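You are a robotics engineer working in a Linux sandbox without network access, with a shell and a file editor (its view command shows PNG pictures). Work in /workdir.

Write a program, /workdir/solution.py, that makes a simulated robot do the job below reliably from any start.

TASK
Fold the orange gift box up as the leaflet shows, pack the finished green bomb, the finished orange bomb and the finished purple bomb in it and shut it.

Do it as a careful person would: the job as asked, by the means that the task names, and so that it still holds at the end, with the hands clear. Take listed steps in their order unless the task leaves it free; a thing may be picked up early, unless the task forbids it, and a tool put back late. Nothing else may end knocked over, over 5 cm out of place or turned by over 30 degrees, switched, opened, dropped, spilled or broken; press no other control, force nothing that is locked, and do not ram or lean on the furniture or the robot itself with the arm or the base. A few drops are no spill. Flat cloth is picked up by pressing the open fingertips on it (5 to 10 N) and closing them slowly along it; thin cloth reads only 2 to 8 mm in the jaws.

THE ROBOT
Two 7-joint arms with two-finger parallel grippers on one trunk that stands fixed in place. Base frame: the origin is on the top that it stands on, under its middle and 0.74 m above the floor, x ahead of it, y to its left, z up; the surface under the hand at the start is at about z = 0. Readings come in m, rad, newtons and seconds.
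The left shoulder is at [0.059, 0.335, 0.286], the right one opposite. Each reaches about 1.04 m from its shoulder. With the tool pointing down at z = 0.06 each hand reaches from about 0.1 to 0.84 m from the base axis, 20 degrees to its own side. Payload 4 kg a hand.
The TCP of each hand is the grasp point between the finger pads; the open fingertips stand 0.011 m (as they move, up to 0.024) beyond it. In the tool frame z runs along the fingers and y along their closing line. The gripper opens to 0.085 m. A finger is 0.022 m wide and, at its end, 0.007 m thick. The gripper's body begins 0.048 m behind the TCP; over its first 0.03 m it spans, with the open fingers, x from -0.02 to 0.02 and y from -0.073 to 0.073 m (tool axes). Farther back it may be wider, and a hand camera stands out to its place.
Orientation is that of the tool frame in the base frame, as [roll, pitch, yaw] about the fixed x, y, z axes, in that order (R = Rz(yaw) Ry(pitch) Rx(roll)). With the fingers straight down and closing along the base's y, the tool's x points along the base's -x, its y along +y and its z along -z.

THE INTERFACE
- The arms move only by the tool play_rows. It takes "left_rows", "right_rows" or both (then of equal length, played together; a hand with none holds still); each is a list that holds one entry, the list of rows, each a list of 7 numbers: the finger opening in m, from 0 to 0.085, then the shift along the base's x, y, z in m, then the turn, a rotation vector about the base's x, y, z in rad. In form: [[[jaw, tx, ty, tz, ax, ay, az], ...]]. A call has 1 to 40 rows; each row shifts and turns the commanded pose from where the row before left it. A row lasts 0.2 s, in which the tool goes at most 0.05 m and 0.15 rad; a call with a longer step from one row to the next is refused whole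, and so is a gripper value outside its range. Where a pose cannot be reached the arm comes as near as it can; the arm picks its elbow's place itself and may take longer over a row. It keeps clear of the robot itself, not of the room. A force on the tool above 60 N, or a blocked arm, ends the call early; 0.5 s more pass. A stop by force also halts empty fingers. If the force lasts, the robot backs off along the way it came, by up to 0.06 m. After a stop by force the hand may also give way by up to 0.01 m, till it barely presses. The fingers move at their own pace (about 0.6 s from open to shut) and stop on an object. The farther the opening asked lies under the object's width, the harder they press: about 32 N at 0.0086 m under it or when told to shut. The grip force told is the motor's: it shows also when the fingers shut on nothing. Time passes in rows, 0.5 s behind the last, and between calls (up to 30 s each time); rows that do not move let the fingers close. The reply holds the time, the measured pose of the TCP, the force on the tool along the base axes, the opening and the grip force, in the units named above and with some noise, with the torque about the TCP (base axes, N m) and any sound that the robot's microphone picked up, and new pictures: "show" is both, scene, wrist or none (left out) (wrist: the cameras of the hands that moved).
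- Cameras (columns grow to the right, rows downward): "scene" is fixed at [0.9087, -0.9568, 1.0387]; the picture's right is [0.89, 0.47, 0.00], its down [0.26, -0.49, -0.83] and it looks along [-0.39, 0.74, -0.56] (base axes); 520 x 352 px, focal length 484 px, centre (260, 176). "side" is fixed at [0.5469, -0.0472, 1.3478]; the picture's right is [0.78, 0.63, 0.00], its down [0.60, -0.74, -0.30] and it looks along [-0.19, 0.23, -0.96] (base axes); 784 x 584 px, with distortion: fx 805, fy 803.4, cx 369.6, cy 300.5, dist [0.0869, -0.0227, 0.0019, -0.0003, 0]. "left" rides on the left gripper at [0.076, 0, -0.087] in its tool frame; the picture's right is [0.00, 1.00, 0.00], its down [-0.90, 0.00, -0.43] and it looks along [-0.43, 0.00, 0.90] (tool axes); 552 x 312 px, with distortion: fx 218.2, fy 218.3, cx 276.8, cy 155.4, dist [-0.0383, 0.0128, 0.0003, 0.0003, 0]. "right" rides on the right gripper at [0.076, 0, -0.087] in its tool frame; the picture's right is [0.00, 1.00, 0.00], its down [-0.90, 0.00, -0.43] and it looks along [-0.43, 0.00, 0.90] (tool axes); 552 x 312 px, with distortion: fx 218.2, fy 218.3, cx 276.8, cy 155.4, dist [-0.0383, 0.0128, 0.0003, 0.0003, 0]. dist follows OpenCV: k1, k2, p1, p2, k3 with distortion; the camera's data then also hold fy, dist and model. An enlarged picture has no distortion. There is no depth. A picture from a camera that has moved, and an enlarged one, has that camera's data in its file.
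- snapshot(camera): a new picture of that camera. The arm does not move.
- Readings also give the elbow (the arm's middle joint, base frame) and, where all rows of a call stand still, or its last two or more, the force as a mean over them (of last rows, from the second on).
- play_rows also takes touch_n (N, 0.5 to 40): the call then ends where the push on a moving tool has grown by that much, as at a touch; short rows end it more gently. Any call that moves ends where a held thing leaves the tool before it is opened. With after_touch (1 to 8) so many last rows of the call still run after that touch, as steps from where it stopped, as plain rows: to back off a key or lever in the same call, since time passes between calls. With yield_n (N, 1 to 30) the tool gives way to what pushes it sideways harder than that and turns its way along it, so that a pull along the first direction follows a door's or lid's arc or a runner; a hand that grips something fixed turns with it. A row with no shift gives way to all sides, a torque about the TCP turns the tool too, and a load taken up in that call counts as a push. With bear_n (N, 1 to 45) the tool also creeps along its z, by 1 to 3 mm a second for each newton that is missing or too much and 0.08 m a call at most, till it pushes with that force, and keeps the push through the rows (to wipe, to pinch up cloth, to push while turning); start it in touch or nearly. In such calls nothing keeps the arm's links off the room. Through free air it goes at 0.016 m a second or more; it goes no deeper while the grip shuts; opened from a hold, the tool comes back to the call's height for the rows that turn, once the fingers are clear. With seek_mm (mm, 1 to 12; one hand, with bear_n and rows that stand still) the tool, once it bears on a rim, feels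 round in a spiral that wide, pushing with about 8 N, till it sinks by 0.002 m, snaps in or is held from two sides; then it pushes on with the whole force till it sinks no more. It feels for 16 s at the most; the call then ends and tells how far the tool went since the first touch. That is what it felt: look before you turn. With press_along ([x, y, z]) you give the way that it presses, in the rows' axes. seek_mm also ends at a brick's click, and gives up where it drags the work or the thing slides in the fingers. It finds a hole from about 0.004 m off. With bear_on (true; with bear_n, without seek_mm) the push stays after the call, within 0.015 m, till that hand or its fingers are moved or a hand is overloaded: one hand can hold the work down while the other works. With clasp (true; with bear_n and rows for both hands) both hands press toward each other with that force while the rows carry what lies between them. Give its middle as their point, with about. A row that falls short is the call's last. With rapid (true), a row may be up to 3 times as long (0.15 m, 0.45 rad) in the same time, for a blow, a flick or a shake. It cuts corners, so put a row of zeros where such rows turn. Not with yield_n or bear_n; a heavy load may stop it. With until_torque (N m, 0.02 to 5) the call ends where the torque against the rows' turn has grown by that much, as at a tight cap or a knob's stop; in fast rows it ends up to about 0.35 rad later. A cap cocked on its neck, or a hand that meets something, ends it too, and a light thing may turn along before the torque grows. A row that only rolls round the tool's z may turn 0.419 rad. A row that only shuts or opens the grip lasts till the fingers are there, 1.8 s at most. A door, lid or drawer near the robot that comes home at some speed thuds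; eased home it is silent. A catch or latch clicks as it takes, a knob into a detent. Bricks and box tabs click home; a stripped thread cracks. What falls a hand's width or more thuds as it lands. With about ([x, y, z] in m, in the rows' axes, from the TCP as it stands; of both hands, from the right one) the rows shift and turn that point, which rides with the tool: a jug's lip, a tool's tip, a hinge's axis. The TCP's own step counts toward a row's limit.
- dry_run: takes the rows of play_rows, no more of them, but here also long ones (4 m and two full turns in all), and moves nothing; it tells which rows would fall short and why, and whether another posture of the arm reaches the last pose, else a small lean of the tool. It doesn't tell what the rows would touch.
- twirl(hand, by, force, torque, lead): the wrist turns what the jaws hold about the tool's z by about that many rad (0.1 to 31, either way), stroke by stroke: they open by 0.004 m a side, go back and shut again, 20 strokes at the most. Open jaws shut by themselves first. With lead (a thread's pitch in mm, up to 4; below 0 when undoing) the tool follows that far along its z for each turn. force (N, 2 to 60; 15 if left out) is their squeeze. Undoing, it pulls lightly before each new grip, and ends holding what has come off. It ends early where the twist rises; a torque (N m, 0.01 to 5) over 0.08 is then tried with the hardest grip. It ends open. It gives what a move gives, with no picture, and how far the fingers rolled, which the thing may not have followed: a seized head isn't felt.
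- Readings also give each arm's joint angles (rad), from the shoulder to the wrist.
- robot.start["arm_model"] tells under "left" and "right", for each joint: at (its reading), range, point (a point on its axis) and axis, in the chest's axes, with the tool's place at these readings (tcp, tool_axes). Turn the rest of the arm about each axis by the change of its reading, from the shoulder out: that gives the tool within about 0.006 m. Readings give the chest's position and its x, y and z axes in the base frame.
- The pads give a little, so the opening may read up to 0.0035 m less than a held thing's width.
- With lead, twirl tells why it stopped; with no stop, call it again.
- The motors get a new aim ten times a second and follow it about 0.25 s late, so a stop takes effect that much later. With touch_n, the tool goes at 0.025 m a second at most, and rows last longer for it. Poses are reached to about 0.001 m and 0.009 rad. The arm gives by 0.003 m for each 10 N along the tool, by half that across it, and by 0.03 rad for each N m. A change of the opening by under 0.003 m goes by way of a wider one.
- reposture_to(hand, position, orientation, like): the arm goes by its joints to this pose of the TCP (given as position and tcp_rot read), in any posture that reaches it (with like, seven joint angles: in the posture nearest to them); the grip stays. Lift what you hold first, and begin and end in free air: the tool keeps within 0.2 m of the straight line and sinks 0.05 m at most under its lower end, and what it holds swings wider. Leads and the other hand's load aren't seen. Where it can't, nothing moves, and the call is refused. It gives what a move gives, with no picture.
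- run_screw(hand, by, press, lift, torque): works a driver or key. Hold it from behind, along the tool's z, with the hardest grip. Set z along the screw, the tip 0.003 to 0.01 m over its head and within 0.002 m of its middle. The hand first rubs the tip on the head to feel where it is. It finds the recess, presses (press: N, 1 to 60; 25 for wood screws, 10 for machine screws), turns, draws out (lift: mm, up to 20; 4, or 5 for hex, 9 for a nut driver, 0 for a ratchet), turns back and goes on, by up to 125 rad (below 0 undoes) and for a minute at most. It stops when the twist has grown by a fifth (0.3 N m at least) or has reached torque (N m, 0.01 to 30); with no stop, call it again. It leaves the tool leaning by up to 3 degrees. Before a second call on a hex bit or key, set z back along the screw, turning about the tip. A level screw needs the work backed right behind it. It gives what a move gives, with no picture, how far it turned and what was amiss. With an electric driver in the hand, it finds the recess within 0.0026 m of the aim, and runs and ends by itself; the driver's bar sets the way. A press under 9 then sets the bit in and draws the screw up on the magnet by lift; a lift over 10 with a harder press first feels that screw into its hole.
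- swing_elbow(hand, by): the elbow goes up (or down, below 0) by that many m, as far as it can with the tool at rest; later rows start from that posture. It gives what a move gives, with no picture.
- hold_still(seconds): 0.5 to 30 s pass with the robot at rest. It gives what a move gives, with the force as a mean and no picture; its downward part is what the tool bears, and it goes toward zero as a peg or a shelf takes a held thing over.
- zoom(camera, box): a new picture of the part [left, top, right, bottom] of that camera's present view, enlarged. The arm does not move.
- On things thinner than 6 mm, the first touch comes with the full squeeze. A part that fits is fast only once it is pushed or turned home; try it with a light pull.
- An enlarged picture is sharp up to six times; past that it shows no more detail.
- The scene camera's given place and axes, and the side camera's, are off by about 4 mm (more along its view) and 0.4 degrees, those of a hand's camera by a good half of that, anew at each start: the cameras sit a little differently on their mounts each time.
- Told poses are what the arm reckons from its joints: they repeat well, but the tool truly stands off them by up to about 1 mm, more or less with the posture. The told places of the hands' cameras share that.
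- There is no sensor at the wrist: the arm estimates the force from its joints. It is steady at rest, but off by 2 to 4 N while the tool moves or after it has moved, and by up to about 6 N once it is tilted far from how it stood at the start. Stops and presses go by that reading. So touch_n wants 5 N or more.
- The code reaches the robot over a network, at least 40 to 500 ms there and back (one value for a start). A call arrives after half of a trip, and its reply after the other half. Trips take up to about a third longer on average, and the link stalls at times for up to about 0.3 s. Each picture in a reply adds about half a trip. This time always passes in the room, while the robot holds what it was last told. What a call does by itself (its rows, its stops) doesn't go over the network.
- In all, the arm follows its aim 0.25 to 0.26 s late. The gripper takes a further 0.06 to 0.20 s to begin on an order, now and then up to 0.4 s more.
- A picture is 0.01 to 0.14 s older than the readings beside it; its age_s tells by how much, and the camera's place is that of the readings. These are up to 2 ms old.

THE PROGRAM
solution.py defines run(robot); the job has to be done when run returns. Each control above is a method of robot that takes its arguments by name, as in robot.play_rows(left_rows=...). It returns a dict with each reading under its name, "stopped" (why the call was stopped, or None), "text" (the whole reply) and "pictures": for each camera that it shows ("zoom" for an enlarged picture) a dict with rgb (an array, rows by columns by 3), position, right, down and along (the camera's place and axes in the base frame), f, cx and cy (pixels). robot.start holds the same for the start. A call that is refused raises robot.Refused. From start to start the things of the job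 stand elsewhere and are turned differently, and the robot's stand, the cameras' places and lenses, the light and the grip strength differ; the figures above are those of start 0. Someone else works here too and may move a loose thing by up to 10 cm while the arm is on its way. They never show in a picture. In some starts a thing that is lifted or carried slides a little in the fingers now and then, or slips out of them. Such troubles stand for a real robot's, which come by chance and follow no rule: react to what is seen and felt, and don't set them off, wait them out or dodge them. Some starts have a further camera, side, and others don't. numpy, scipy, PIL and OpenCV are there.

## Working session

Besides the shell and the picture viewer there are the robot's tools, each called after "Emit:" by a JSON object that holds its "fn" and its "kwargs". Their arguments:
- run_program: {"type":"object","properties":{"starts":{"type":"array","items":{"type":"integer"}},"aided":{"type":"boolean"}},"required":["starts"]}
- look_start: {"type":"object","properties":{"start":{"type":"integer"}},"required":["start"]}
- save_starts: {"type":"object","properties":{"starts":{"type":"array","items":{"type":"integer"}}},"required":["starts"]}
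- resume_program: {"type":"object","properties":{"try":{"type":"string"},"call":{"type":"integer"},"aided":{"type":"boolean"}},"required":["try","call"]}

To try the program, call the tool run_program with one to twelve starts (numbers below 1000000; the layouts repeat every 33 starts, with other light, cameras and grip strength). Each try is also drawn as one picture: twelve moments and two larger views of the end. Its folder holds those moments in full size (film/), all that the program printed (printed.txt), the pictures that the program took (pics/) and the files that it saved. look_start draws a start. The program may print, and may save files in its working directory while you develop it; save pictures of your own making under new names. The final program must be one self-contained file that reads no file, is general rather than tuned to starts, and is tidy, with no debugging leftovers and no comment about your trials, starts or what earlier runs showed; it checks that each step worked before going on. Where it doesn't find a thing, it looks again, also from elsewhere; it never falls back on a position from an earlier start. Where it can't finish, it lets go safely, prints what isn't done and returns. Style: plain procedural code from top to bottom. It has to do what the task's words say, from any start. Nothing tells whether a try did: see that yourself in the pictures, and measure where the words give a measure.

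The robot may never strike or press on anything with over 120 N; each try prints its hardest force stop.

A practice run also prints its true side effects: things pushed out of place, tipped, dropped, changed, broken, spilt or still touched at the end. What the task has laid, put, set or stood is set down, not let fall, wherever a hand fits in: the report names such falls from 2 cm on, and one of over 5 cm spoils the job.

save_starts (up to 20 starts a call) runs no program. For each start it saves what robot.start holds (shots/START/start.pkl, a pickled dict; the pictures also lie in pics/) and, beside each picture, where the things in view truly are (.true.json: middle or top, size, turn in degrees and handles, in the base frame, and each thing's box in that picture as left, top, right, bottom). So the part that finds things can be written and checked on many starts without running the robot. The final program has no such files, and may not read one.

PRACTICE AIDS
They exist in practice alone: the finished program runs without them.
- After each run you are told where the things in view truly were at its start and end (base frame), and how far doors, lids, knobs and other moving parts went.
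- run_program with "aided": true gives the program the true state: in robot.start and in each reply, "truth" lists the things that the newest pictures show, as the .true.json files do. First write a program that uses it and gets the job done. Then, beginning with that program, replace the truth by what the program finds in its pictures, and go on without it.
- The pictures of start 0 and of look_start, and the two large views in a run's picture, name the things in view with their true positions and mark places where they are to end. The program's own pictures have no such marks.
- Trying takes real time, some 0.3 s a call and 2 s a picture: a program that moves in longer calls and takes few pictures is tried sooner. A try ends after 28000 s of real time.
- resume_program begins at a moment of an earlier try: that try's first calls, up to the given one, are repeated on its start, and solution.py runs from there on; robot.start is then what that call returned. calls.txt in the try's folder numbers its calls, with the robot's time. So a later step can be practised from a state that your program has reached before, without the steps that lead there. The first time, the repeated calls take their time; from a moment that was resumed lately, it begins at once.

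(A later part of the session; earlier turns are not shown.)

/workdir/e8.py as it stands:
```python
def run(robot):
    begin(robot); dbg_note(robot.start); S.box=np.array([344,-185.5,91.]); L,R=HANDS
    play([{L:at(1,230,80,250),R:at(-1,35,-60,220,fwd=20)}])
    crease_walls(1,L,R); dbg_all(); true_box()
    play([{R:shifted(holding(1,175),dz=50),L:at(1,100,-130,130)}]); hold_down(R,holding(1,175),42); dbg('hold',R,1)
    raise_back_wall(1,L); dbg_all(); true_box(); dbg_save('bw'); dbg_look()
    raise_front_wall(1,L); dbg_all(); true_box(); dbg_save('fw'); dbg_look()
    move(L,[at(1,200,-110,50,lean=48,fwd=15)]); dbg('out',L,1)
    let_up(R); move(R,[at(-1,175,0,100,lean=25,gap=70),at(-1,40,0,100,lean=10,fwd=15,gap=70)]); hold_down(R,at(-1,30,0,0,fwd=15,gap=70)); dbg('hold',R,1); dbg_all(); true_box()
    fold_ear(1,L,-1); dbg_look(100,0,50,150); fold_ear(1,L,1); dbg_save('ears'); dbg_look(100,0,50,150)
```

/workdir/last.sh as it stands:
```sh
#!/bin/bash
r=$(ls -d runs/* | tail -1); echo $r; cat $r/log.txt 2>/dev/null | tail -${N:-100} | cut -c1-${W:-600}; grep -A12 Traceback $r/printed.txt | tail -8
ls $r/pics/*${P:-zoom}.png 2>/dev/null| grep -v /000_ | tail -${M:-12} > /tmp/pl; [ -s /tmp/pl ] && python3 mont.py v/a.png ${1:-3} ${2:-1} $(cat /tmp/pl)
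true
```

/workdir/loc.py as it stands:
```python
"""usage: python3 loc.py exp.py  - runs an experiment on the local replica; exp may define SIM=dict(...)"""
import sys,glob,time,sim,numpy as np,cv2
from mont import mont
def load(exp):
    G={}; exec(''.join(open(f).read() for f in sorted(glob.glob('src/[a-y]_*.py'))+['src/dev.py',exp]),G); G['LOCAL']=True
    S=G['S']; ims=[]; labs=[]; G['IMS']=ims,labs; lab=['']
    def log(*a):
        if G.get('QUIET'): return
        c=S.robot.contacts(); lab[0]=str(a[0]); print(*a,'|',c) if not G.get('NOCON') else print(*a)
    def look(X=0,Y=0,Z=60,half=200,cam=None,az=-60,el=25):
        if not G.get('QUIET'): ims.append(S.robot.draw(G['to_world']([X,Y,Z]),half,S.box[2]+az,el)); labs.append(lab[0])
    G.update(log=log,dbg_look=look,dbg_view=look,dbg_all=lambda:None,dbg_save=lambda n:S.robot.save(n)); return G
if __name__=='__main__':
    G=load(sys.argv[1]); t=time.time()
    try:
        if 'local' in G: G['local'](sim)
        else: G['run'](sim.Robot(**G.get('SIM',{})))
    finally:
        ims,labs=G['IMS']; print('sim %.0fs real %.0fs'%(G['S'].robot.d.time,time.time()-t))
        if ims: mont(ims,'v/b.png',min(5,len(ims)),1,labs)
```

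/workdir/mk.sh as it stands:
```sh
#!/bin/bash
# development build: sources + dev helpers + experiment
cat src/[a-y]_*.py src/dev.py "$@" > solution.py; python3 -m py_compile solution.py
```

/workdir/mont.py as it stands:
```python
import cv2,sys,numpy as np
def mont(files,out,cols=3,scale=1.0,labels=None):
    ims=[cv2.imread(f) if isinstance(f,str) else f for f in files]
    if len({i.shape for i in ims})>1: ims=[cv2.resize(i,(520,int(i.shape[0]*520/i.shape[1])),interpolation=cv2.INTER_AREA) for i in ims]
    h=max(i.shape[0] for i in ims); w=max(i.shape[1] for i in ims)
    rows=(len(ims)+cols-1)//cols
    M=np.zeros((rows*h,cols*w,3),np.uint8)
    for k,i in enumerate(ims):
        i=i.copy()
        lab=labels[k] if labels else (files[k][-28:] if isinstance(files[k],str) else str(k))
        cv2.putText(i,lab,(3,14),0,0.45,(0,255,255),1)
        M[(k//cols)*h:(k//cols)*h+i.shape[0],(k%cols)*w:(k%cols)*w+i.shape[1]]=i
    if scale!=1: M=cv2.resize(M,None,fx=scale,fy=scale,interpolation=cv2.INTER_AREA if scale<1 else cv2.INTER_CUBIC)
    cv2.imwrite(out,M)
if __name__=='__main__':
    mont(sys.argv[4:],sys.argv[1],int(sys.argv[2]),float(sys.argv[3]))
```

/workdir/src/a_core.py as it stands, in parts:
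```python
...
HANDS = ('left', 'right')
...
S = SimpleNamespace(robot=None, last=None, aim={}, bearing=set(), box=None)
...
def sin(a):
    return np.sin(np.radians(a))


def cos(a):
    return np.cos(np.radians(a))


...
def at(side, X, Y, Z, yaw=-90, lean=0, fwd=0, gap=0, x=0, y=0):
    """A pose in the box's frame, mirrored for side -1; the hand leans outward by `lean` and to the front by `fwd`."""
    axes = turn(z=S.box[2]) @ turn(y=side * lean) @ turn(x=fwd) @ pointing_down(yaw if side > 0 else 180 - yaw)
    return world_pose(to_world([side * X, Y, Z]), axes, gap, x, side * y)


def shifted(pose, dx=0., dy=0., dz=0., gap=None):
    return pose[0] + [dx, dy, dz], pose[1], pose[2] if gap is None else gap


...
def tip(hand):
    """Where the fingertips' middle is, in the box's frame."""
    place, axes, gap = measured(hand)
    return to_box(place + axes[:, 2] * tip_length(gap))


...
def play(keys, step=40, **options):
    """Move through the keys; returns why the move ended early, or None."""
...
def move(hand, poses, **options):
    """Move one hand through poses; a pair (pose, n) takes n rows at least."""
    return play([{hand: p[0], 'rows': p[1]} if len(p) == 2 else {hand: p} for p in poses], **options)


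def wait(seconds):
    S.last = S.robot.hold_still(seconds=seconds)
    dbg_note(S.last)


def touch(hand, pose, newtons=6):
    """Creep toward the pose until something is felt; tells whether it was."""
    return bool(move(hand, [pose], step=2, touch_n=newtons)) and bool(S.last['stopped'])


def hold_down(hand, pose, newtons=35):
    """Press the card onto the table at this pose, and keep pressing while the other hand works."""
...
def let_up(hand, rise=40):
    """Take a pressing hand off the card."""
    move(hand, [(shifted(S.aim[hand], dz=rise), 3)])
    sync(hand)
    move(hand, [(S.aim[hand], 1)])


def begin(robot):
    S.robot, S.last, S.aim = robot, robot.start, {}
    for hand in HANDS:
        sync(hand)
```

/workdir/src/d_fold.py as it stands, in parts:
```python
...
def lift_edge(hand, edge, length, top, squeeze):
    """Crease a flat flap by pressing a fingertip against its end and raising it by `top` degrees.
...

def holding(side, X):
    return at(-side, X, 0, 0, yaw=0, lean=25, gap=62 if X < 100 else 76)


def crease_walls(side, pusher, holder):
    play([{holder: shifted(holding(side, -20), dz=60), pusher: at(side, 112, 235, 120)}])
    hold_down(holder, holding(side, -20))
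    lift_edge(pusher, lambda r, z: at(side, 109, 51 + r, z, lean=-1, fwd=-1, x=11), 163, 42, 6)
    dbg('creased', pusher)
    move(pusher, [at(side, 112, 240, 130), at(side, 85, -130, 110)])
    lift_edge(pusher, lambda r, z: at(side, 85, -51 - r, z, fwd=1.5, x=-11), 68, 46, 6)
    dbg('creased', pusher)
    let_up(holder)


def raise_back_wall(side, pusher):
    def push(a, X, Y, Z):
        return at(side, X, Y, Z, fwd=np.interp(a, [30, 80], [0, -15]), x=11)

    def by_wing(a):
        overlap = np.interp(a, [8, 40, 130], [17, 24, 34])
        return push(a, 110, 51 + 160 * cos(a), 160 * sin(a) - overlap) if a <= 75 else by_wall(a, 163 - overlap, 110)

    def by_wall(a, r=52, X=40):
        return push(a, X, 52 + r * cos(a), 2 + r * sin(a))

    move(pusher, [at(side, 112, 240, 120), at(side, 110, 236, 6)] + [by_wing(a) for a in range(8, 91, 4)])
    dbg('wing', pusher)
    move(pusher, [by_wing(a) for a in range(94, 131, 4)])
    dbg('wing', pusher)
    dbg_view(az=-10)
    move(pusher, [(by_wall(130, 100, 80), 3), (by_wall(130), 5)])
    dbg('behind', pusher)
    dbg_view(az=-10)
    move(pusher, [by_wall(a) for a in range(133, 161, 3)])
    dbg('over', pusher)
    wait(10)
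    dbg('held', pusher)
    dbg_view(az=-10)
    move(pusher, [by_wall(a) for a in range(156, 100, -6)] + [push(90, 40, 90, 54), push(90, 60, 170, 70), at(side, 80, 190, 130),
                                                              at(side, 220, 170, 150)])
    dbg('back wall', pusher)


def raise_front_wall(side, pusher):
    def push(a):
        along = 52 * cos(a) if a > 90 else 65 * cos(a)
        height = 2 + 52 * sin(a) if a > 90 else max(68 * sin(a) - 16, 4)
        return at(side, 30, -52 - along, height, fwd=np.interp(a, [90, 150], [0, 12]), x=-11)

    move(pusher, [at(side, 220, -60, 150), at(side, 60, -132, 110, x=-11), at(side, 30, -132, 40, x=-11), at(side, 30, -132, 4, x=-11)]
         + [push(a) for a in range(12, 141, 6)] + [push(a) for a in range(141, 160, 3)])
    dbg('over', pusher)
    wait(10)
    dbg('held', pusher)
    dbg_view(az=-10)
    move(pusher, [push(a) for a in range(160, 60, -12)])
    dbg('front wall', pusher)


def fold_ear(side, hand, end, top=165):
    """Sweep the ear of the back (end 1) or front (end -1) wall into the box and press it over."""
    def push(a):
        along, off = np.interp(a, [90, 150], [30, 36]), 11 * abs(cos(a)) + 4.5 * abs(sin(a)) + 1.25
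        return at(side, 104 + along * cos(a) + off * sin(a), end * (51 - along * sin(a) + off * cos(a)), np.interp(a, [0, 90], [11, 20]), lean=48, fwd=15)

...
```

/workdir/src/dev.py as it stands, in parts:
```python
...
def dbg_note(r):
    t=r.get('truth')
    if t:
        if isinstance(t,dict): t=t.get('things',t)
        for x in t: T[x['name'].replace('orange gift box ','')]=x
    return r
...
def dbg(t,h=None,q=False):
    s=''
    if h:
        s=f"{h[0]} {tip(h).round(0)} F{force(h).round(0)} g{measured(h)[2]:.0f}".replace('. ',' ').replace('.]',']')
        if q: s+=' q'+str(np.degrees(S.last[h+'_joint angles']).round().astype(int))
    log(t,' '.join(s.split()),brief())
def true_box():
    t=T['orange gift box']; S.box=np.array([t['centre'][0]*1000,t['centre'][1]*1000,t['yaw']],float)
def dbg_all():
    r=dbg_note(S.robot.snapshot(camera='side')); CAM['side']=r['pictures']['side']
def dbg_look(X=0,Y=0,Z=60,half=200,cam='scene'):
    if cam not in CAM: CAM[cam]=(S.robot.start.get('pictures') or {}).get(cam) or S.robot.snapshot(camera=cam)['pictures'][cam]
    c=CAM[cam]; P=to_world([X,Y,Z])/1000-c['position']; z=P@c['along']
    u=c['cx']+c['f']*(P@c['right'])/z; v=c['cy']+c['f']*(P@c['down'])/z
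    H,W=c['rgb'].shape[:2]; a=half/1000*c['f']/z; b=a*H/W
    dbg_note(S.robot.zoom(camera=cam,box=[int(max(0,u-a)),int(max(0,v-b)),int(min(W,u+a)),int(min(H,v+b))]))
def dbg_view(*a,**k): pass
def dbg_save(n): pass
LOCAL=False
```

```bash
cd /workdir; head -8 runs/018_start7/calls.txt; cat > t2.py <<'EOF'
def run(robot):
    begin(robot); dbg_note(robot.start); S.box=np.array([344,-185.5,91.]); L,R=HANDS
    for X in (140,124,108):
        e=lambda r,z: at(1,X,51+r,z,lean=-1,fwd=-1,x=11)
        move(L,[e(172,30),e(172,8)]); touch(L,e(172,-6)); z=tip(L)[2]; dbg('t',L)
        move(L,[e(172,z+1.2)]); dbg('up',L); touch(L,e(125,z+1.2),5); dbg('edge',L); r=tip(L)[1]-62
        if X>108: move(L,[e(172,10)])
    move(L,[(e(r-4,z+.5),2)]); dbg('sq',L); r-=4
    for top in (3,8,16,28,42):
        a0=0 if top==3 else a0
        move(L,[e(r*cos(a),z+.5+r*sin(a)) for a in np.linspace(a0,top,9)[1:]]); dbg(top,L); a0=top
EOF
./mk.sh t2.py
```

```text
1 5.6 s play_rows
2 9.3 s play_rows
3 10.3 s play_rows
4 12.1 s play_rows
5 13.8 s play_rows
6 15.2 s play_rows
7 17.4 s play_rows
8 19.2 s play_rows
```

Emit:
{"fn": "resume_program", "kwargs": {"try": "018_start7", "call": 5, "aided": true}}

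```text
start 7: the program ran to its end; ended at 46 s after 20 calls; force stops 0; side effects: giftbox is still touched; picture: runs/019_start7/film.png
truly, at the start (base frame, m): orange gift box middle [0.344, -0.185, 0.001], turned 91.0 degrees; finished green bomb middle [0.198, 0.213, 0.038], turned -178.0 degrees; orange gift box inside top [0.34, -0.185, 0.003], turned 91.0 degrees; finished orange bomb middle [0.185, 0.124, 0.038], turned 160.0 degrees; finished purple bomb middle [0.173, 0.035, 0.038], turned 177.0 degrees; orange gift box front wall middle [0.429, -0.184, 0.001], turned to 0.0 degrees (shut 90.0, open 0.0); orange gift box left front ear middle [0.429, -0.311, 0.001], turned to -0.0 degrees (shut 90.0, open 0.0); orange gift box left outer wall middle [0.346, -0.327, 0.001], turned to -0.0 degrees (shut 90.0, open 0.0); orange gift box back wall middle [0.258, -0.187, 0.001], turned to -0.0 degrees (shut 90.0, open 0.0); orange gift box right front ear middle [0.426, -0.057, 0.001], turned to -0.0 degrees (shut 90.0, open 0.0); orange gift box left wall top middle [0.346, -0.364, 0.001], turned to -0.0 degrees (shut 90.0, open 0.0); orange gift box left back ear middle [0.262, -0.313, 0.001], turned to 0.0 degrees (shut 90.0, open 0.0); orange gift box right outer wall middle [0.342, -0.044, 0.001], turned to -0.0 degrees (shut 90.0, open 0.0); orange gift box right inner wall middle [0.341, 0.029, 0.001], turned to -0.0 degrees (shut 90.0, open 0.0); orange gift box left inner wall middle [0.347, -0.4, 0.001], turned to -0.0 degrees (shut 90.0, open 0.0); orange gift box right wall top middle [0.341, -0.007, 0.001], turned to -0.0 degrees (shut 90.0, open 0.0)
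truly, at the end (base frame, m): orange gift box middle [0.344, -0.185, 0.001], turned 91.0 degrees; finished green bomb middle [0.198, 0.213, 0.038], turned -178.0 degrees; orange gift box inside top [0.34, -0.185, 0.003], turned 91.0 degrees; finished orange bomb middle [0.185, 0.124, 0.038], turned 160.0 degrees; finished purple bomb middle [0.173, 0.035, 0.038], turned 177.0 degrees; orange gift box front wall middle [0.429, -0.184, 0.001], turned to 0.0 degrees (shut 90.0, open 0.0); orange gift box back wall middle [0.258, -0.187, 0.001], turned to 0.0 degrees (shut 90.0, open 0.0); orange gift box right lid wing middle [0.173, -0.065, 0.001], turned to -0.0 degrees (shut 90.0, open 0.0); orange gift box right outer wall middle [0.342, -0.044, 0.001], turned to 0.0 degrees (shut 90.0, open 0.0); orange gift box right front ear middle [0.426, -0.057, 0.001], turned to 0.0 degrees (shut 90.0, open 0.0); orange gift box right back ear middle [0.258, -0.06, 0.001], turned to 0.0 degrees (shut 90.0, open 0.0); orange gift box left outer wall middle [0.346, -0.327, 0.001], turned to 0.0 degrees (shut 90.0, open 0.0); orange gift box left front ear middle [0.429, -0.311, 0.001], turned to 0.0 degrees (shut 90.0, open 0.0); orange gift box left back ear middle [0.262, -0.313, 0.001], turned to 0.0 degrees (shut 90.0, open 0.0); orange gift box lid middle [0.174, -0.188, 0.001], turned to -0.0 degrees (shut 90.0, open 0.0); orange gift box right wall top middle [0.341, -0.007, 0.001], turned to -0.0 degrees (shut 90.0, open 0.0)
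truly, parts that move: orange gift box front wall turns from 90 (shut) to 0 (open) degrees: 0 at the start, 0 to 0 on the way, 0 at the end; orange gift box left front ear turns from 90 (shut) to 0 (open) degrees: -0 at the start, -0 to -0 on the way, 0 at the end; orange gift box left outer wall turns from 90 (shut) to 0 (open) degrees: -0 at the start, -0 to -0 on the way, 0 at the end; orange gift box back wall turns from 90 (shut) to 0 (open) degrees: -0 at the start, -0 to -0 on the way, 0 at the end; orange gift box right front ear turns from 90 (shut) to 0 (open) degrees: -0 at the start, -0 to -0 on the way, 0 at the end; orange gift box left wall top turns from 90 (shut) to 0 (open) degrees: -0 at the start, -0 to -0 on the way, -0 at the end; orange gift box left back ear turns from 90 (shut) to 0 (open) degrees: 0 at the start, 0 to 0 on the way, 0 at the end; orange gift box right outer wall turns from 90 (shut) to 0 (open) degrees: -0 at the start, -0 to -0 on the way, 0 at the end
```

```bash
cd /workdir; ./last.sh 4 .8
```

```text
runs/019_start7
t l [140 234 1] F[1 1 5] g0 [344 -185 91] 
up l [140 234 2] F[2 1 3] g0 [344 -185 91] 
edge l [139 211 2] F[-1 -1 3] g0 [344 -185 91] 
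t l [124 234 1] F[ 0 -1 2] g0 [344 -185 91] 
up l [124 234 2] F[-0 0 3] g0 [344 -185 91] 
edge l [124 214 3] F[1 1 6] g0 [344 -185 91] 
t l [107 234 0] F[1 1 3] g0 [344 -185 91] 
up l [108 234 2] F[-0 1 4] g0 [344 -185 91] 
edge l [108 222 2] F[-0 1 3] g0 [344 -185 91] 
sq l [108 221 2] F[-1 4 9] g0 [344 -185 91] 
3 l [108 218 8] F[-0 1 2] g0 [344 -185 91] 
8 l [108 217 22] F[1 2 2] g0 [344 -185 91] 
16 l [108 212 43] F[1 2 1] g0 [344 -185 91] 
28 l [108 200 73] F[1 2 2] g0 [344 -185 91] 
42 l [108 178 104] F[2 1 1] g0 [344 -185 91] 
```

```bash
cd /workdir; python3 - <<'EOF'
s=open('src/d_fold.py').read()
a=s.index('def holding'); b=s.index('def raise_back_wall')
s=s[:a]+'''def holding(side, X):
    return at(-side, X, 0, 0, yaw=0, lean=25, gap=72)


def crease_walls(side, far, near):
    """Lift the front wall by its edge, then curl the floor up by it, which creases the back wall."""
    def edge(r, z):
        return at(side, -40, -51 - r, z, fwd=1.5, x=-11)

    def curl(floor):
        wall = 18 + 1.25 * floor
        overlap = np.interp(floor, [0, 20], [16, 22])
        return edge(102 * cos(floor) - 102 + 66 * cos(wall), max(102 * sin(floor) + 68 * sin(wall) - overlap, 4))

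    hold = at(side, -30, 100, 0, yaw=0, lean=30)
    play([{far: shifted(hold, dz=100), near: edge(76, 100)}])
    hold_down(far, hold)
    lift_edge(near, edge, 68, 46, 6)
    dbg('creased', near)
    path = [curl(a) for a in range(0, 58, 3)]
    move(near, [edge(76, 4)] + path)
    dbg('curled', near)
    move(near, path[:6:-2] + [edge(75, 100)])
    dbg('uncurled', near)
    let_up(far)


'''+s[b:]
s=s.replace("""at(side, 110, 236, 6)] + [by_wing(a) for a in range(8, 91, 4)]""","""at(side, 110, 236, 20)] + [by_wing(a) for a in range(14, 91, 4)]""")
s=s.replace("overlap = np.interp(a, [8, 40, 130], [17, 24, 34])","overlap = np.interp(a, [14, 40, 130], [22, 26, 34])")
open('src/d_fold.py','w').write(s)
s=open('e8.py').read()
s=s.replace("play([{R:shifted(holding(1,175),dz=50),L:at(1,100,-130,130)}]);","play([{R:at(-1,160,-100,200),L:at(1,100,100,200,0,20)},{R:shifted(holding(1,175),dz=130),L:at(1,200,200,200)}]);").replace("R:at(-1,35,-60,220,fwd=20)","R:at(-1,35,-130,220)")
open('e8.py','w').write(s)
EOF
python3 loc.py e8.py | sed 's/base:r.pad=[0-9]* *//g; s/L\(OW\|IW\|WT\):r.pad=[0-9]* *//g' | tail -n +4; ./mk.sh e8.py
```

```text
creased r [ -40 -142 17] F[-0 -0 -0] g0 [342 -186 91] FW=18 | FW:r+pad=6 FW:r-pad=7 BW:l+pad=19 BW:l-pad=15
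curled r [-40 -18 133] F[ 1 -4 4] g0 [324 -186 91 t49] BW=49 FW=48 | BW:l+pad=22 BW:l-pad=15 FW:r-pad=2 FW:r+pad=2
uncurled r [ -40 -137 100] F[ 0 -0 -0] g0 [341 -186 91 t18] BW=18 FW=21 | FW:r+pad=2 FW:r-pad=3 BW:l+pad=22 BW:l-pad=14
hold r [-175 0 7] F[ 1 1 38] g75 q[0 0 0 0 0 0 0] [344 -186 91] BW=19 FW=21 | BW:l+pad=17 BW:l-pad=12 
wing l [114 65 140] F[12 7 21] g0 [354 -187 89] BW=85 FW=21 L=-6 LIW=2 LWT=-2 RLW=5 TF=-98 | TF:l+fol=23 L:l+fol=28 RLW:l+pad=5
wing l [113 -19 105] F[ 8 3 17] g0 [354 -187 89] BW=152 FW=21 L=-62 LBE=-8 LIW=2 RBE=-8 RLW=19 TF=-106 | RLW:l+pad=9 TF:l+fol=25 L:l+fol=11 RBE:ROW=30 RBE:base=61 LBE:base=61 LBE:LOW=30 RLW:l+fol=2
  STOP the force passed its limit  | RBE:base=120 LBE:base=124 RBE:ROW=35 LBE:LOW=36 L:l+fol=18 RLW:l+fol=1 RLW:l+pad=7 TF:l+fol=69 LFE:LOW=9 LBE:LLW=3 RBE:RLW=1
behind l [105 4 91] F[24 4 15] g0 [358 -192 88 t3] BW=155 FW=21 L=-87 LBE=-28 LFE=2 LIW=2 LOW=4 LWT=-2 RBE=-32 RLW=5 TF=-91 | 
  STOP the force passed its limit  | RBE:base=117 LBE:base=122 L:l+fol=18 TF:l+fol=63 LFE:LOW=10 LBE:LOW=18 LBE:LLW=4 RBE:RLW=2
over l [104 14 87] F[23 5 14] g0 [359 -192 88 t4] BW=154 FW=21 L=-93 LBE=-26 LFE=3 LIW=2 LOW=5 LWT=-2 RBE=-30 RLW=5 TF=-84 | 
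held l [104 14 87] F[23 6 14] g0 [357 -190 88 t5] BW=154 FW=20 L=-93 LBE=-26 LFE=4 LIW=2 LOW=5 LWT=-2 RBE=-31 RLW=5 TF=-91 | r+pad:table=6 RBE:base=60 LBE:base=63 LFE:LOW=3 L:l+fol=1 TF:l+fol=26 
  STOP the force passed its limit  | r+pad:table=7 RBE:base=119 LBE:base=122 LFE:LOW=10 L:l+fol=13 TF:l+fol=55 LBE:LLW=4 LBE:LOW=19 RBE:RLW=2 RBE:ROW=1 TF:l+cpl=10
back wall l [103 19 78] F[23 5 14] g0 [356 -194 89 t3] BW=154 FW=21 L=-93 LBE=-26 LFE=2 LIW=2 LOW=3 RBE=-30 RLW=5 TF=-80 | 
over l [ 22 -17 13] F[-0 0 -0] g0 [371 -185 84] BW=99 FW=15 L=-55 LBE=-14 LIW=2 RBE=-16 RLW=5 TF=-56 | r+pad:table=10 RBE:base=53 LBE:base=55 L:l+fol=11 TF:l+fol=19 TF:l+cpl=16 RLW:l+fol=6 RLW:l+pad=1 FW:l+pad=33 FW:l-pad=1
held l [ 22 -17 13] F[-0 0 -0] g0 [371 -185 84] BW=99 FW=15 L=-55 LBE=-14 LIW=2 RBE=-16 RLW=5 TF=-56 | r+pad:table=3 
front wall l [ 22 -94 40] F[-0 -0 -0] g0 [371 -185 84] BW=99 FW=15 L=-55 LBE=-14 LIW=2 RBE=-16 RLW=5 TF=-56 | r+pad:table=3 
out l [ 192 -113 44] F[ 0 -0 -0] g0 q[0 0 0 0 0 0 0] [371 -185 84] BW=99 FW=15 L=-55 LBE=-14 LIW=2 RBE=-16 RLW=5 TF=-56 | r+pad:table=3 
hold r [-30 0 6] F[-1 1 33] g71 q[0 0 0 0 0 0 0] [376 -182 84] BW=99 FW=15 L=-55 LBE=-14 RBE=-16 RLW=5 TF=-56 | r+pad:table=2 
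  STOP the force passed its limit  | RFE:l+pad=48 l-pad:table=11
ear l [136 -44 23] F[ 0 -0 -0] g0 [367 -193 83] BW=99 FW=25 L=-55 LBE=-14 RBE=-16 RLW=5 TF=-56 | 
ear in l [185 -20 24] F[ 0 0 -0] g0 [368 -193 83] BW=99 FW=25 L=-55 LBE=-14 RBE=-16 RLW=5 TF=-56 | 
ear l [74 28 21] F[ 4 -4 2] g0 [370 -194 81] BW=88 FW=25 L=-55 LBE=-14 RBE=149 RLW=5 TF=-56 | RBE:l+pad=11 RBE:l-pad=2 RBE:ROW=11 RBE:l+fol=2 RBE:base=4
ear in l [185 20 24] F[ 0 -0 -0] g0 [370 -193 81] BW=92 FW=25 L=-55 LBE=-14 RBE=87 RLW=5 TF=-56 | RBE:l+pad=5 RBE:base=2
sim 113s real 12s
```

```bash
cd /workdir; python3 - <<'EOF'
s=open('src/d_fold.py').read()
a=s.index('def raise_back_wall'); b=s.index('def raise_front_wall')
s=s[:a]+'''def raise_back_wall(side, pusher):
    def push(X, Y, Z):
        return at(side, X, Y, Z, 180, 10, y=-7)

    def by_wing(a):
        return push(110, 51 + 164 * cos(a), 160 * sin(a) - 24) if a <= 80 else by_wall(a, 136, 110)

    def by_wall(a, r=52, X=40):
        return push(X, 52 + r * cos(a), 2 + r * sin(a))

    move(pusher, [push(112, 230, 150), push(110, 226, 16)] + [by_wing(a) for a in range(14, 91, 4)])
    dbg('wing', pusher)
    move(pusher, [by_wing(a) for a in range(94, 131, 4)])
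    dbg('wing', pusher)
    dbg_view(az=-10)
    move(pusher, [(by_wall(130, 100, 90), 3), (by_wall(130), 5)])
    dbg('behind', pusher)
    dbg_view(az=-10)
    move(pusher, [by_wall(a) for a in range(133, 161, 3)])
    dbg('over', pusher)
    wait(10)
    dbg('held', pusher)
    dbg_view(az=-10)
    move(pusher, [by_wall(a) for a in range(156, 110, -6)] + [push(40, 80, 54), push(60, 170, 70), push(80, 190, 130), push(220, 170, 150)])
    dbg('back wall', pusher)


'''+s[b:]
open('src/d_fold.py','w').write(s)
EOF
python3 loc.py e8.py | sed 's/base:r.pad=[0-9]* *//g; s/L\(OW\|IW\|WT\):r.pad=[0-9]* *//g' | tail -n +8; ./mk.sh e8.py
```

```text
wing l [110 60 138] F[-0 2 -1] g0 [348 -187 91 t1] BW=88 FW=21 L=7 LIW=2 RLW=2 | RLW:l-fol=9
wing l [111 -27 106] F[3 3 1] g0 [350 -187 90] BW=123 FW=21 L=7 LIW=2 LWT=-2 RLW=6 | RLW:l-fol=3 RLW:l-pad=3
behind l [48 27 52] F[19 3 27] g0 [349 -188 91] BW=68 FW=13 L=135 LIW=2 LWT=-2 TF=-9 | RLW:l-pad=8 L:l-pad=25 LBE:LOW=10 L:l+pad=26 FW:TF=5
over l [43 11 41] F[ 7 1 55] g0 [349 -188 91] BW=81 FW=9 L=140 LIW=2 LWT=-2 TF=-45 | FW:TF=4 L:l+pad=41 TF:base=14
held l [41 8 41] F[ 1 -6 55] g0 [349 -187 90] BW=83 FW=11 L=138 LIW=2 LWT=-2 TF=-46 | TF:base=12 FW:TF=3 L:l+pad=45 
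back wall l [220 177 150] F[ 0 -0 -0] g0 [349 -187 90] BW=41 FW=19 L=85 LIW=2 LWT=-2 TF=-22 | TF:base=12 FW:TF=3 L:l+pad=45 BW:RLW=1 RBE:RLW=1 BW:LLW=1 L:l-pad=8
over l [ 31 -15 25] F[ 2 -3 18] g0 [346 -187 91] BW=41 FW=149 L=85 LFE=-6 RFE=-6 TF=-22 | FW:l+pad=13 FW:l-pad=4 RFE:ROW=24 RFE:base=43 LFE:base=43 LFE:LOW=24
held l [ 31 -15 25] F[ 2 -2 18] g0 [346 -187 91] BW=41 FW=149 L=85 LFE=-6 RFE=-6 TF=-22 | RFE:base=43 LFE:base=43 FW:l+pad=13 FW:l-pad=3 RFE:ROW=24 LFE:LOW=24 
front wall l [ 30 -91 45] F[ 0 -0 -0] g0 [345 -187 91] BW=41 FW=95 L=85 LIW=2 LWT=-2 TF=-22 | RFE:base=46 LFE:base=46 FW:l+pad=13 FW:l-pad=6 RFE:ROW=25 LFE:LOW=25 
out l [ 200 -110 50] F[ 0 -0 -0] g0 q[0 0 0 0 0 0 0] [346 -187 91] BW=41 FW=95 L=85 LIW=2 LWT=-2 TF=-22 | 
hold r [-30 0 6] F[-1 1 33] g71 q[0 0 0 0 0 0 0] [345 -187 91] BW=41 FW=95 L=85 TF=-22 | 
ear l [ 78 -29 20] F[16 -0 -0] g0 [344 -193 93] BW=41 FW=83 L=85 RFE=163 TF=-22 | RFE:l-pad=3 RFE:l+pad=31 RFE:ROW=20 FW:r-link=1 RFE:base=6 RFE:l+fol=16 FW:l+link=12 RFE:l+link=3
ear in l [185 -20 24] F[ 0 0 -0] g0 [344 -191 93] BW=41 FW=92 L=85 RFE=93 TF=-22 | FW:l+link=12 RFE:l+link=3 RFE:l+fol=13 RFE:l+pad=4 RFE:base=1
ear l [73 29 20] F[0 0 0] g0 [347 -193 96] BW=41 FW=92 L=85 RFE=98 TF=-22 | RFE:base=2 RBE:l+pad=48 RFE:l+fol=1 RFE:l+link=2
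ear in l [185 20 24] F[ 0 -0 -0] g0 [347 -193 96] BW=41 FW=92 L=85 RFE=77 TF=-22 | RFE:l+link=4 RFE:base=1 RFE:l+fol=8 RFE:l+pad=1 RFE:ROW=1
sim 124s real 13s
```

```bash
cd /workdir; python3 - <<'EOF'
s=open('src/d_fold.py').read()
a=s.index('def raise_back_wall'); b=s.index('def raise_front_wall')
s=s[:a]+'''def raise_back_wall(side, pusher):
    """Stand the back wall up by the root of the lid's wing, then fold it far over so that it stays upright."""
    def push(X, Y, Z, back=0):
        return at(side, X, Y, Z, 180, 10, -back, y=-7)

    def by_wing(a):
        if a <= 80:
            return push(110, 51 + 164 * cos(a), 160 * sin(a) - 24)
        return push(110, 52 + 136 * cos(a), 2 + 136 * sin(a))

    def by_wall(a):
        return push(50, 52 + 52 * cos(a), 2 + 52 * sin(a), np.interp(a, [110, 150], [20, 10]))

    move(pusher, [push(112, 226, 150), push(110, 226, 16)] + [by_wing(a) for a in range(14, 123, 4)])
    dbg('wing', pusher)
    behind = [push(112, 222, 110), push(112, 222, 30), push(60, 215, 30), push(50, 150, 35, 5), push(50, 100, 45, 15), by_wall(90)]
    move(pusher, [by_wing(a) for a in range(114, 49, -8)] + behind[:3])
    dbg('behind', pusher)
    dbg_view(az=-10)
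    move(pusher, behind[3:] + [by_wall(a) for a in range(95, 131, 5)], step=12)
    dbg('130', pusher)
    move(pusher, [by_wall(a) for a in range(133, 161, 3)])
    dbg('over', pusher)
    wait(10)
    dbg('held', pusher)
    dbg_view(az=-10)
    move(pusher, [by_wall(a) for a in range(156, 90, -6)] + behind[:2:-1] + [push(60, 170, 130), push(220, 170, 150)])
    dbg('back wall', pusher)


'''+s[b:]
s=s.replace("lean=48, fwd=15)","lean=48, fwd=15 * (end > 0))")
open('src/d_fold.py','w').write(s)
EOF
python3 loc.py e8.py | sed 's/base:r.pad=[0-9]* *//g; s/L\(OW\|IW\|WT\):r.pad=[0-9]* *//g' | tail -n +8; ./mk.sh e8.py
```

```text
wing l [110 -12 117] F[1 3 0] g0 [350 -187 90 t1] BW=115 FW=21 L=8 LIW=2 LWT=-2 RLW=6 | RLW:l-fol=9
behind l [ 60 222 30] F[-0 -0 -0] g0 [349 -187 90] BW=59 FW=21 LIW=2 LWT=-2 | RLW:l-fol=3 
130 l [51 28 42] F[2 6 5] g0 [353 -186 89] BW=113 FW=21 LIW=2 LWT=-2 | TF:lvis=1 L:l-drv=1 L:l-cpl=2 BW:l-fol=6 BW:l-pad=4
over l [50 10 27] F[-0 -0 22] g0 [353 -186 89] BW=145 FW=21 LBE=-3 RBE=-3 | BW:l-pad=18 BW:l-fol=3 RBE:ROW=16 RBE:base=36 LBE:base=36 LBE:LOW=16
held l [49 11 26] F[-2 4 20] g0 [351 -186 90] BW=146 FW=21 LBE=-4 RBE=-4 | RBE:base=41 LBE:base=41 BW:l-pad=19 RBE:ROW=20 LBE:LOW=20 
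back wall l [220 177 150] F[ 0 -0 -0] g0 [353 -186 89] BW=85 FW=21 LIW=2 LWT=-2 | RBE:base=40 LBE:base=40 BW:l-pad=18 RBE:ROW=19 LBE:LOW=20 BW:l-fol=3 L:l-cpl=1
over l [ 31 -15 26] F[ 2 -1 19] g0 [346 -187 91] BW=85 FW=147 LFE=-4 RFE=-4 | FW:l+pad=15 FW:l-pad=2 RFE:ROW=20 RFE:base=37 LFE:base=37 LFE:LOW=21
held l [ 31 -14 26] F[ 2 -1 19] g0 [346 -187 91] BW=85 FW=147 LFE=-4 RFE=-5 | RFE:base=37 LFE:base=37 FW:l+pad=15 FW:l-pad=2 RFE:ROW=21 LFE:LOW=21 
front wall l [ 30 -91 45] F[-0 -0 -0] g0 [346 -187 91] BW=85 FW=86 LIW=2 LWT=-2 | RFE:base=40 LFE:base=40 FW:l+pad=15 FW:l-pad=3 RFE:ROW=23 LFE:LOW=23 
out l [ 200 -110 50] F[ 0 -0 -0] g0 q[0 0 0 0 0 0 0] [347 -187 91] BW=85 FW=86 LIW=2 LWT=-2 | 
hold r [-30 0 6] F[-1 1 33] g71 q[0 0 0 0 0 0 0] [346 -187 91] BW=85 FW=86 | 
ear l [ 74 -28 20] F[2 3 2] g0 [346 -187 91] BW=85 FW=79 RFE=157 | RFE:l+pad=6 RFE:base=1
ear in l [185 -20 24] F[ 0 0 -0] g0 [346 -187 91] BW=85 FW=86 RFE=87 | RFE:l+pad=4
ear l [74 28 21] F[ 4 -3 3] g0 [347 -187 90] BW=76 FW=86 L=2 RBE=155 RFE=87 RLW=91 | RLW:l+cpl=14 RBE:l+fol=2 RBE:l+pad=7 RBE:ROW=3 RLW:l+drv=3
ear in l [185 20 24] F[ 0 -0 -0] g0 [347 -187 90] BW=85 FW=86 RBE=86 RFE=83 RLW=48 | RBE:l+pad=4 RLW:l+drv=2 RFE:l+link=3
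sim 131s real 12s
```

```bash
cd /workdir; python3 - <<'EOF'
s=open('src/d_fold.py').read()
s=s.replace("fwd=15 * (end > 0))","fwd=25 * (end > 0))").replace("np.interp(a, [90, 150], [30, 36])","np.interp(a, [20, 80, 150], [39, 31, 36])")
s=s.replace("np.interp(a, [0, 90], [11, 20])","np.interp(a, [0, 90], [14, 22])")
open('src/d_fold.py','w').write(s)
EOF
cat > t1.py <<'EOF'
SIM=dict(state='fw')
def run(robot):
    begin(robot); dbg_note(robot.start); true_box(); L,R=HANDS
    move(L,[at(1,200,-110,50,lean=48)])
    let_up(R); move(R,[at(-1,175,0,100,lean=25,gap=70),at(-1,40,0,100,lean=10,fwd=15,gap=70)]); hold_down(R,at(-1,30,0,0,fwd=15,gap=70)); dbg('hold',R,1); dbg_all(); true_box()
    fold_ear(1,L,1); dbg_look(100,0,50,150); fold_ear(1,L,-1); dbg_save('ears'); dbg_look(100,0,50,150)
EOF
python3 loc.py t1.py | sed 's/base:r.pad=[0-9]* *//g; s/L\(OW\|IW\|WT\):r.pad=[0-9]* *//g'; sed -i 's/fold_ear(1,L,-1); dbg_look(100,0,50,150); fold_ear(1,L,1)/fold_ear(1,L,1); dbg_look(100,0,50,150); fold_ear(1,L,-1)/' e8.py;  ./mk.sh e8.py
```

```text
hold r [-30 0 6] F[-1 1 33] g71 q[0 0 0 0 0 0 0] [347 -187 91] BW=85 FW=86 | 
ear l [74 28 23] F[ 2 -3 2] g0 [349 -187 89] BW=75 FW=86 RBE=156 | RBE:l+fol=12 RLW:l+drv=5 RLW:l+cpl=3 RBE:ROW=14 L:rcube=2 RBE:l+pad=8 RBE:base=2
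ear in l [185 20 24] F[ 0 -0 -0] g0 [349 -186 89] BW=85 FW=86 RBE=87 | RBE:l+pad=4
ear l [ 74 -28 23] F[2 2 2] g0 [348 -187 89] BW=85 FW=82 RBE=87 RFE=152 | RFE:l+pad=4
ear in l [185 -20 24] F[ 0 0 -0] g0 [348 -187 89] BW=85 FW=86 RBE=87 RFE=85 | RFE:l+pad=3
sim 34s real 3s
```

Emit:
{"fn": "run_program", "kwargs": {"starts": [7], "aided": true}}

```text
start 7: the program ran to its end; ended at 142 s after 50 calls; force stops 0; side effects: giftbox is still touched; picture: runs/020_start7/film.png
truly, at the start (base frame, m): orange gift box middle [0.344, -0.185, 0.001], turned 91.0 degrees; finished green bomb middle [0.198, 0.213, 0.038], turned -178.0 degrees; orange gift box inside top [0.34, -0.185, 0.003], turned 91.0 degrees; finished orange bomb middle [0.185, 0.124, 0.038], turned 160.0 degrees; finished purple bomb middle [0.173, 0.035, 0.038], turned 177.0 degrees; orange gift box front wall middle [0.429, -0.184, 0.001], turned to 0.0 degrees (shut 90.0, open 0.0); orange gift box left front ear middle [0.429, -0.311, 0.001], turned to -0.0 degrees (shut 90.0, open 0.0); orange gift box left outer wall middle [0.346, -0.327, 0.001], turned to -0.0 degrees (shut 90.0, open 0.0); orange gift box back wall middle [0.258, -0.187, 0.001], turned to -0.0 degrees (shut 90.0, open 0.0); orange gift box right front ear middle [0.426, -0.057, 0.001], turned to -0.0 degrees (shut 90.0, open 0.0); orange gift box left wall top middle [0.346, -0.364, 0.001], turned to -0.0 degrees (shut 90.0, open 0.0); orange gift box left back ear middle [0.262, -0.313, 0.001], turned to 0.0 degrees (shut 90.0, open 0.0); orange gift box right outer wall middle [0.342, -0.044, 0.001], turned to -0.0 degrees (shut 90.0, open 0.0); orange gift box right inner wall middle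 [0.341, 0.029, 0.001], turned to -0.0 degrees (shut 90.0, open 0.0); orange gift box left inner wall middle [0.347, -0.4, 0.001], turned to -0.0 degrees (shut 90.0, open 0.0); orange gift box right wall top middle [0.341, -0.007, 0.001], turned to -0.0 degrees (shut 90.0, open 0.0)
truly, at the end (base frame, m): orange gift box middle [0.344, -0.188, 0.001], turned 92.0 degrees; finished green bomb middle [0.198, 0.213, 0.038], turned -178.0 degrees; orange gift box inside top [0.34, -0.188, 0.003], turned 92.0 degrees; finished orange bomb middle [0.185, 0.124, 0.038], turned 160.0 degrees; finished purple bomb middle [0.173, 0.035, 0.038], turned 177.0 degrees; orange gift box right inner wall middle [0.338, 0.027, 0.001], turned to -0.0 degrees (shut 90.0, open 0.0); orange gift box right wall top middle [0.339, -0.009, 0.001], turned to -0.0 degrees (shut 90.0, open 0.0); orange gift box front wall middle [0.4, -0.186, 0.035], turned to 81.7 degrees (shut 90.0, open 0.0); orange gift box back wall middle [0.285, -0.189, 0.035], turned to 77.9 degrees (shut 90.0, open 0.0); orange gift box right outer wall middle [0.34, -0.046, 0.001], turned to 0.0 degrees (shut 90.0, open 0.0); orange gift box right front ear middle [0.375, -0.083, 0.037], turned to 90.3 degrees (shut 90.0, open 0.0); orange gift box right back ear middle [0.305, -0.084, 0.038], turned to 88.7 degrees (shut 90.0, open 0.0); orange gift box left outer wall middle [0.347, -0.329, 0.001], turned to 0.2 degrees (shut 90.0, open 0.0); orange gift box left front ear middle [0.409, -0.312, 0.033], turned to -15.9 degrees (shut 90.0, open 0.0); orange gift box left back ear middle [0.283, -0.315, 0.032], turned to -14.8 degrees (shut 90.0, open 0.0); orange gift box lid middle [0.269, -0.19, 0.117], turned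 to 1.0 degrees (shut 90.0, open 0.0)
truly, parts that move: orange gift box front wall turns from 90 (shut) to 0 (open) degrees: 0 at the start, 0 to 152.3 on the way, 81.7 at the end; orange gift box left front ear turns from 90 (shut) to 0 (open) degrees: -0 at the start, -35.5 to -0 on the way, -15.9 at the end; orange gift box left outer wall turns from 90 (shut) to 0 (open) degrees: -0 at the start, -0.2 to 0.7 on the way, 0.2 at the end; orange gift box back wall turns from 90 (shut) to 0 (open) degrees: -0 at the start, -0 to 151.2 on the way, 77.9 at the end; orange gift box right front ear turns from 90 (shut) to 0 (open) degrees: -0 at the start, -35.5 to 157.1 on the way, 90.3 at the end; orange gift box left wall top turns from 90 (shut) to 0 (open) degrees: -0 at the start, -1.9 to -0 on the way, -1.2 at the end; orange gift box left back ear turns from 90 (shut) to 0 (open) degrees: 0 at the start, -32.1 to 0.3 on the way, -14.8 at the end; orange gift box right outer wall turns from 90 (shut) to 0 (open) degrees: -0 at the start, -0 to 0.5 on the way, 0 at the end
```

```bash
cd /workdir; ./last.sh 4 .8
```

```text
runs/020_start7
touched r [ -39 -139 -1] F[-1 1 2] g0 [344 -186 91] 
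squeezed r [ -40 -130 -0] F[-0 -8 4] g0 [344 -186 91] 
lifted r [ -41 -112 47] F[ -2 -10 3] g0 [344 -187 91] FW=43
creased r [ -40 -142 15] F[-2 0 -0] g0 [344 -187 91] FW=18
curled r [-40 -16 131] F[-2 -3 0] g0 [320 -187 91 t57] BW=57 FW=32
uncurled r [ -40 -137 100] F[ 1 1 -2] g0 [340 -187 91 t22] BW=22 FW=19
hold r [-174 -1 6] F[ 1 1 40] g81 q[-37 41 -8 129 -35 28 -26] [344 -187 91] BW=20 FW=19
wing l [111 -14 117] F[2 0 4] g0 [345 -187 91] BW=20 FW=19 L=7 LIW=2 LWT=-2 RLW=4
behind l [ 61 222 29] F[1 1 3] g0 [344 -187 91] BW=52 FW=19 LIW=2 LWT=-2
130 l [50 26 41] F[0 2 7] g0 [345 -187 91] BW=123 FW=19 L=2 LIW=2 LWT=-2
over l [50 14 28] F[ 4 9 19] g0 [345 -187 91] BW=144 FW=19 L=2 LBE=-9 LIW=2 LWT=-2 RBE=-9
held l [50 11 24] F[ 1 4 15] g0 [345 -187 91] BW=151 FW=19 L=2 LBE=-32 LIW=2 LWT=-2 RBE=-32
back wall l [220 177 150] F[ 1 -0 3] g0 [345 -187 91] BW=90 FW=19 LBE=-15 LIW=2 LWT=-2 RBE=-32
over l [ 30 -19 29] F[ 4 -5 19] g0 [343 -187 91] BW=90 FW=145 LBE=-15 LFE=-11 LIW=2 LWT=-2 RBE=-32 RFE=-11
held l [ 30 -15 24] F[-0 -2 11] g0 [343 -187 91] BW=90 FW=152 LBE=-15 LFE=-36 LIW=2 LWT=-2 RBE=-15 RFE=-36
front wall l [ 31 -91 44] F[-1 1 2] g0 [343 -187 91] BW=90 FW=90 LBE=-15 LFE=-16 LIW=2 LWT=-2 RBE=-15 RFE=-16
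out l [ 201 -109 49] F[-0 -1 1] g0 q[-18 63 -45 99 -17 37 10] [343 -187 91] BW=90 FW=90 LBE=-15 LFE=-16 LIW=2 LWT=-2 RBE=-15 RFE=-16
hold r [-29 0 5] F[-2 6 32] g78 q[ 7 41 -14 118 9 36 -26] [343 -187 91] BW=90 FW=90 LBE=-15 LFE=-16 RBE=-15 RFE=-16 TF=-2
ear l [74 29 21] F[ 5 -2 0] g0 [343 -188 91] BW=79 FW=90 LBE=-15 LFE=-16 RBE=153 RFE=-16 TF=-2
ear in l [187 19 24] F[ 1 -2 -0] g0 [343 -188 91] BW=78 FW=90 LBE=-15 LFE=-16 RBE=89 RFE=-16 TF=-2
ear l [ 73 -30 21] F[3 1 2] g0 [344 -188 92] BW=78 FW=82 LBE=-15 LFE=-16 RBE=89 RFE=156 TF=-2
ear in l [186 -20 23] F[ 1 -2 2] g0 [344 -188 92] BW=78 FW=82 LBE=-15 LFE=-16 RBE=89 RFE=90 TF=-2
```

```bash
cd /workdir; cat >> src/d_fold.py <<'EOF'


def roll_side(side, hand):
    """Raise a side wall and roll its inner wall over the ears until the tab sits in the slot."""
    def on_inner(wall, roll, d):
        """The point (X, Z) of the inner wall's face, d from its crease."""
        top = np.array([107 + 68.5 * cos(wall), 1.25 + 68.5 * sin(wall)])
        half, a = wall + roll / 2, wall + roll
        return top + 5.9 * np.array([cos(half), sin(half)]) + [d * cos(a) + 1.25 * sin(a), d * sin(a) - 1.25 * cos(a)]

    def by_edge(wall, roll):
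        X, Z = on_inner(wall, roll, 66)
        return at(side, X, -10, Z - 16, y=13)

    def by_face(wall, roll, d, lean, gap):
        X, Z = on_inner(wall, roll, d)
        corner = np.interp(wall + roll + lean, [100, 150, 170, 190], [12, 7, 7, 0])
        return at(side, X, -10, Z, lean=lean, gap=gap, y=gap / 2 + corner)

    def straddling(wall, roll, d, room=0):
        X, Z = on_inner(wall, roll, d)
        return by_face(wall, roll, d, 90 - wall, (107 - X) * sin(wall) + (Z - 1.25) * cos(wall) + 1.25 + room)

    move(hand, [at(side, 240, -25, 110, 180)])
    lift_edge(hand, lambda r, z: at(side, 178.5 + r, -25, z, 180, lean=-1.5, x=11), 70, 70, 6)
    move(hand, [at(side, 280, -20, 50, -135), at(side, 275, -10, 14)])
    dbg('creased', hand)
    move(hand, [by_edge(wall, 28 + wall * 0.9) for wall in range(0, 36, 5)])
    dbg('edge', hand)
    dbg_view(150 * side, 0, 60, 130, az=-90, el=10)
    for k in ([(by_face(42, 70, 52, 10, 20), 4), (by_face(48, 85, 52, 25, 70), 5)], [(straddling(55, 100, 50, 14), 5)],
              [(straddling(70, 110, 50, 5), 4), (straddling(88, 115, 50), 5)], [(straddling(90, a, 50), 2) for a in range(120, 151, 10)],
              [(straddling(90, a, 50), 2) for a in range(160, 181, 10)]):
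        move(hand, k)
        dbg('roll', hand)
        dbg_view(130 * side, 0, 60, 130, az=-90, el=30)
    move(hand, [(at(side, 104, -10, 19, gap=0), 5)])
    dbg('pinch', hand)
    log(S.last['text'][-200:])
    move(hand, [(at(side, 104, -10, 19, gap=26), 3), at(side, 104, -10, 110, gap=26)])
    dbg('off', hand)
EOF
cat > t1.py <<'EOF'
SIM=dict(rest=dict(FW=80,BW=78,RFE=88,RBE=88))
def run(robot):
    begin(robot); dbg_note(robot.start); L,R=HANDS; S.box=np.array([344,-188,92.]); dbg_all(); true_box()
    if LOCAL: play([{R:holding(1,150)[:1]+holding(1,150)[1:] and shifted(holding(1,60),dz=200),L:at(1,200,-20,200)}])
    else: let_up(R); move(L,[at(1,220,-20,100)]); move(R,[at(-1,50,-10,110,fwd=15,gap=60),shifted(holding(1,40),dz=100)])
    hold_down(R,at(-1,30,0,0,yaw=0,lean=30,gap=40)); dbg('hold',R)
    roll_side(1,L); dbg_all(); dbg('end'); dbg_look(100,0,50,150)
EOF
python3 loc.py t1.py | sed 's/base:r.pad=[0-9]* *//g'
```

```text
hold r [-30 0 8] F[ 0 0 33] g41 [344 -185 91] BW=77 FW=80 RBE=88 RFE=88 | 
touched l [267 -25 0] F[0 0 0] g0 [345 -186 91] BW=77 FW=80 RBE=88 RFE=88 | l+pad:table=3 l-pad:table=3
squeezed l [259 -25 0] F[14 0 7] g0 [345 -186 91] BW=77 FW=80 RBE=88 RFE=88 | l+pad:table=7 l-pad:table=8 RIW:l+pad=4 RIW:l-pad=5
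lifted l [212 -25 62] F[ 3 -0 3] g0 [345 -186 91] BW=77 FW=80 RBE=88 RFE=88 RIW=65 RWT=8 | l+pad:table=3 l-pad:table=3 RIW:l+pad=7 RIW:l-pad=7
creased l [275 -10 14] F[-0 0 -0] g0 [346 -186 91] BW=77 FW=80 RBE=88 RFE=88 RIW=31 | RIW:l+pad=3 RIW:l-pad=3
edge l [175 -10 96] F[-0 0 -0] g0 [346 -186 91] BW=77 FW=80 RBE=88 RFE=88 RIW=31 | RIW:l+fol=14
roll l [156 -10 79] F[-0 0 -0] g70 [346 -186 91] BW=77 FW=80 RBE=88 RFE=88 RIW=31 | 
roll l [128 -10 65] F[ 0 -0 -0] g69 [346 -186 91] BW=77 FW=80 RBE=88 RFE=88 RIW=31 | 
roll l [ 84 -10 54] F[ 0 -0 -0] g52 [346 -186 91] BW=77 FW=80 RBE=88 RFE=88 RIW=31 | 
roll l [ 92 -10 29] F[ 0 -0 -0] g33 [346 -186 91] BW=77 FW=80 RBE=88 RFE=88 RIW=31 | 
roll l [104 -10 20] F[ 0 -0 -0] g8 [346 -186 91] BW=77 FW=80 RBE=88 RFE=88 RIW=31 | 
pinch l [104 -10 19] F[-0 0 1] g2 [346 -186 91] BW=77 FW=80 RBE=88 RFE=90 RIW=31 | RFE:l-pad=59 RFE:l+pad=57
 | 
off l [104 -10 110] F[-0 0 -0] g26 [346 -186 91] BW=77 FW=80 RBE=88 RFE=88 RIW=31 | 
end  [346 -186 91] BW=77 FW=80 RBE=88 RFE=88 RIW=31 | 
sim 41s real 4s
```

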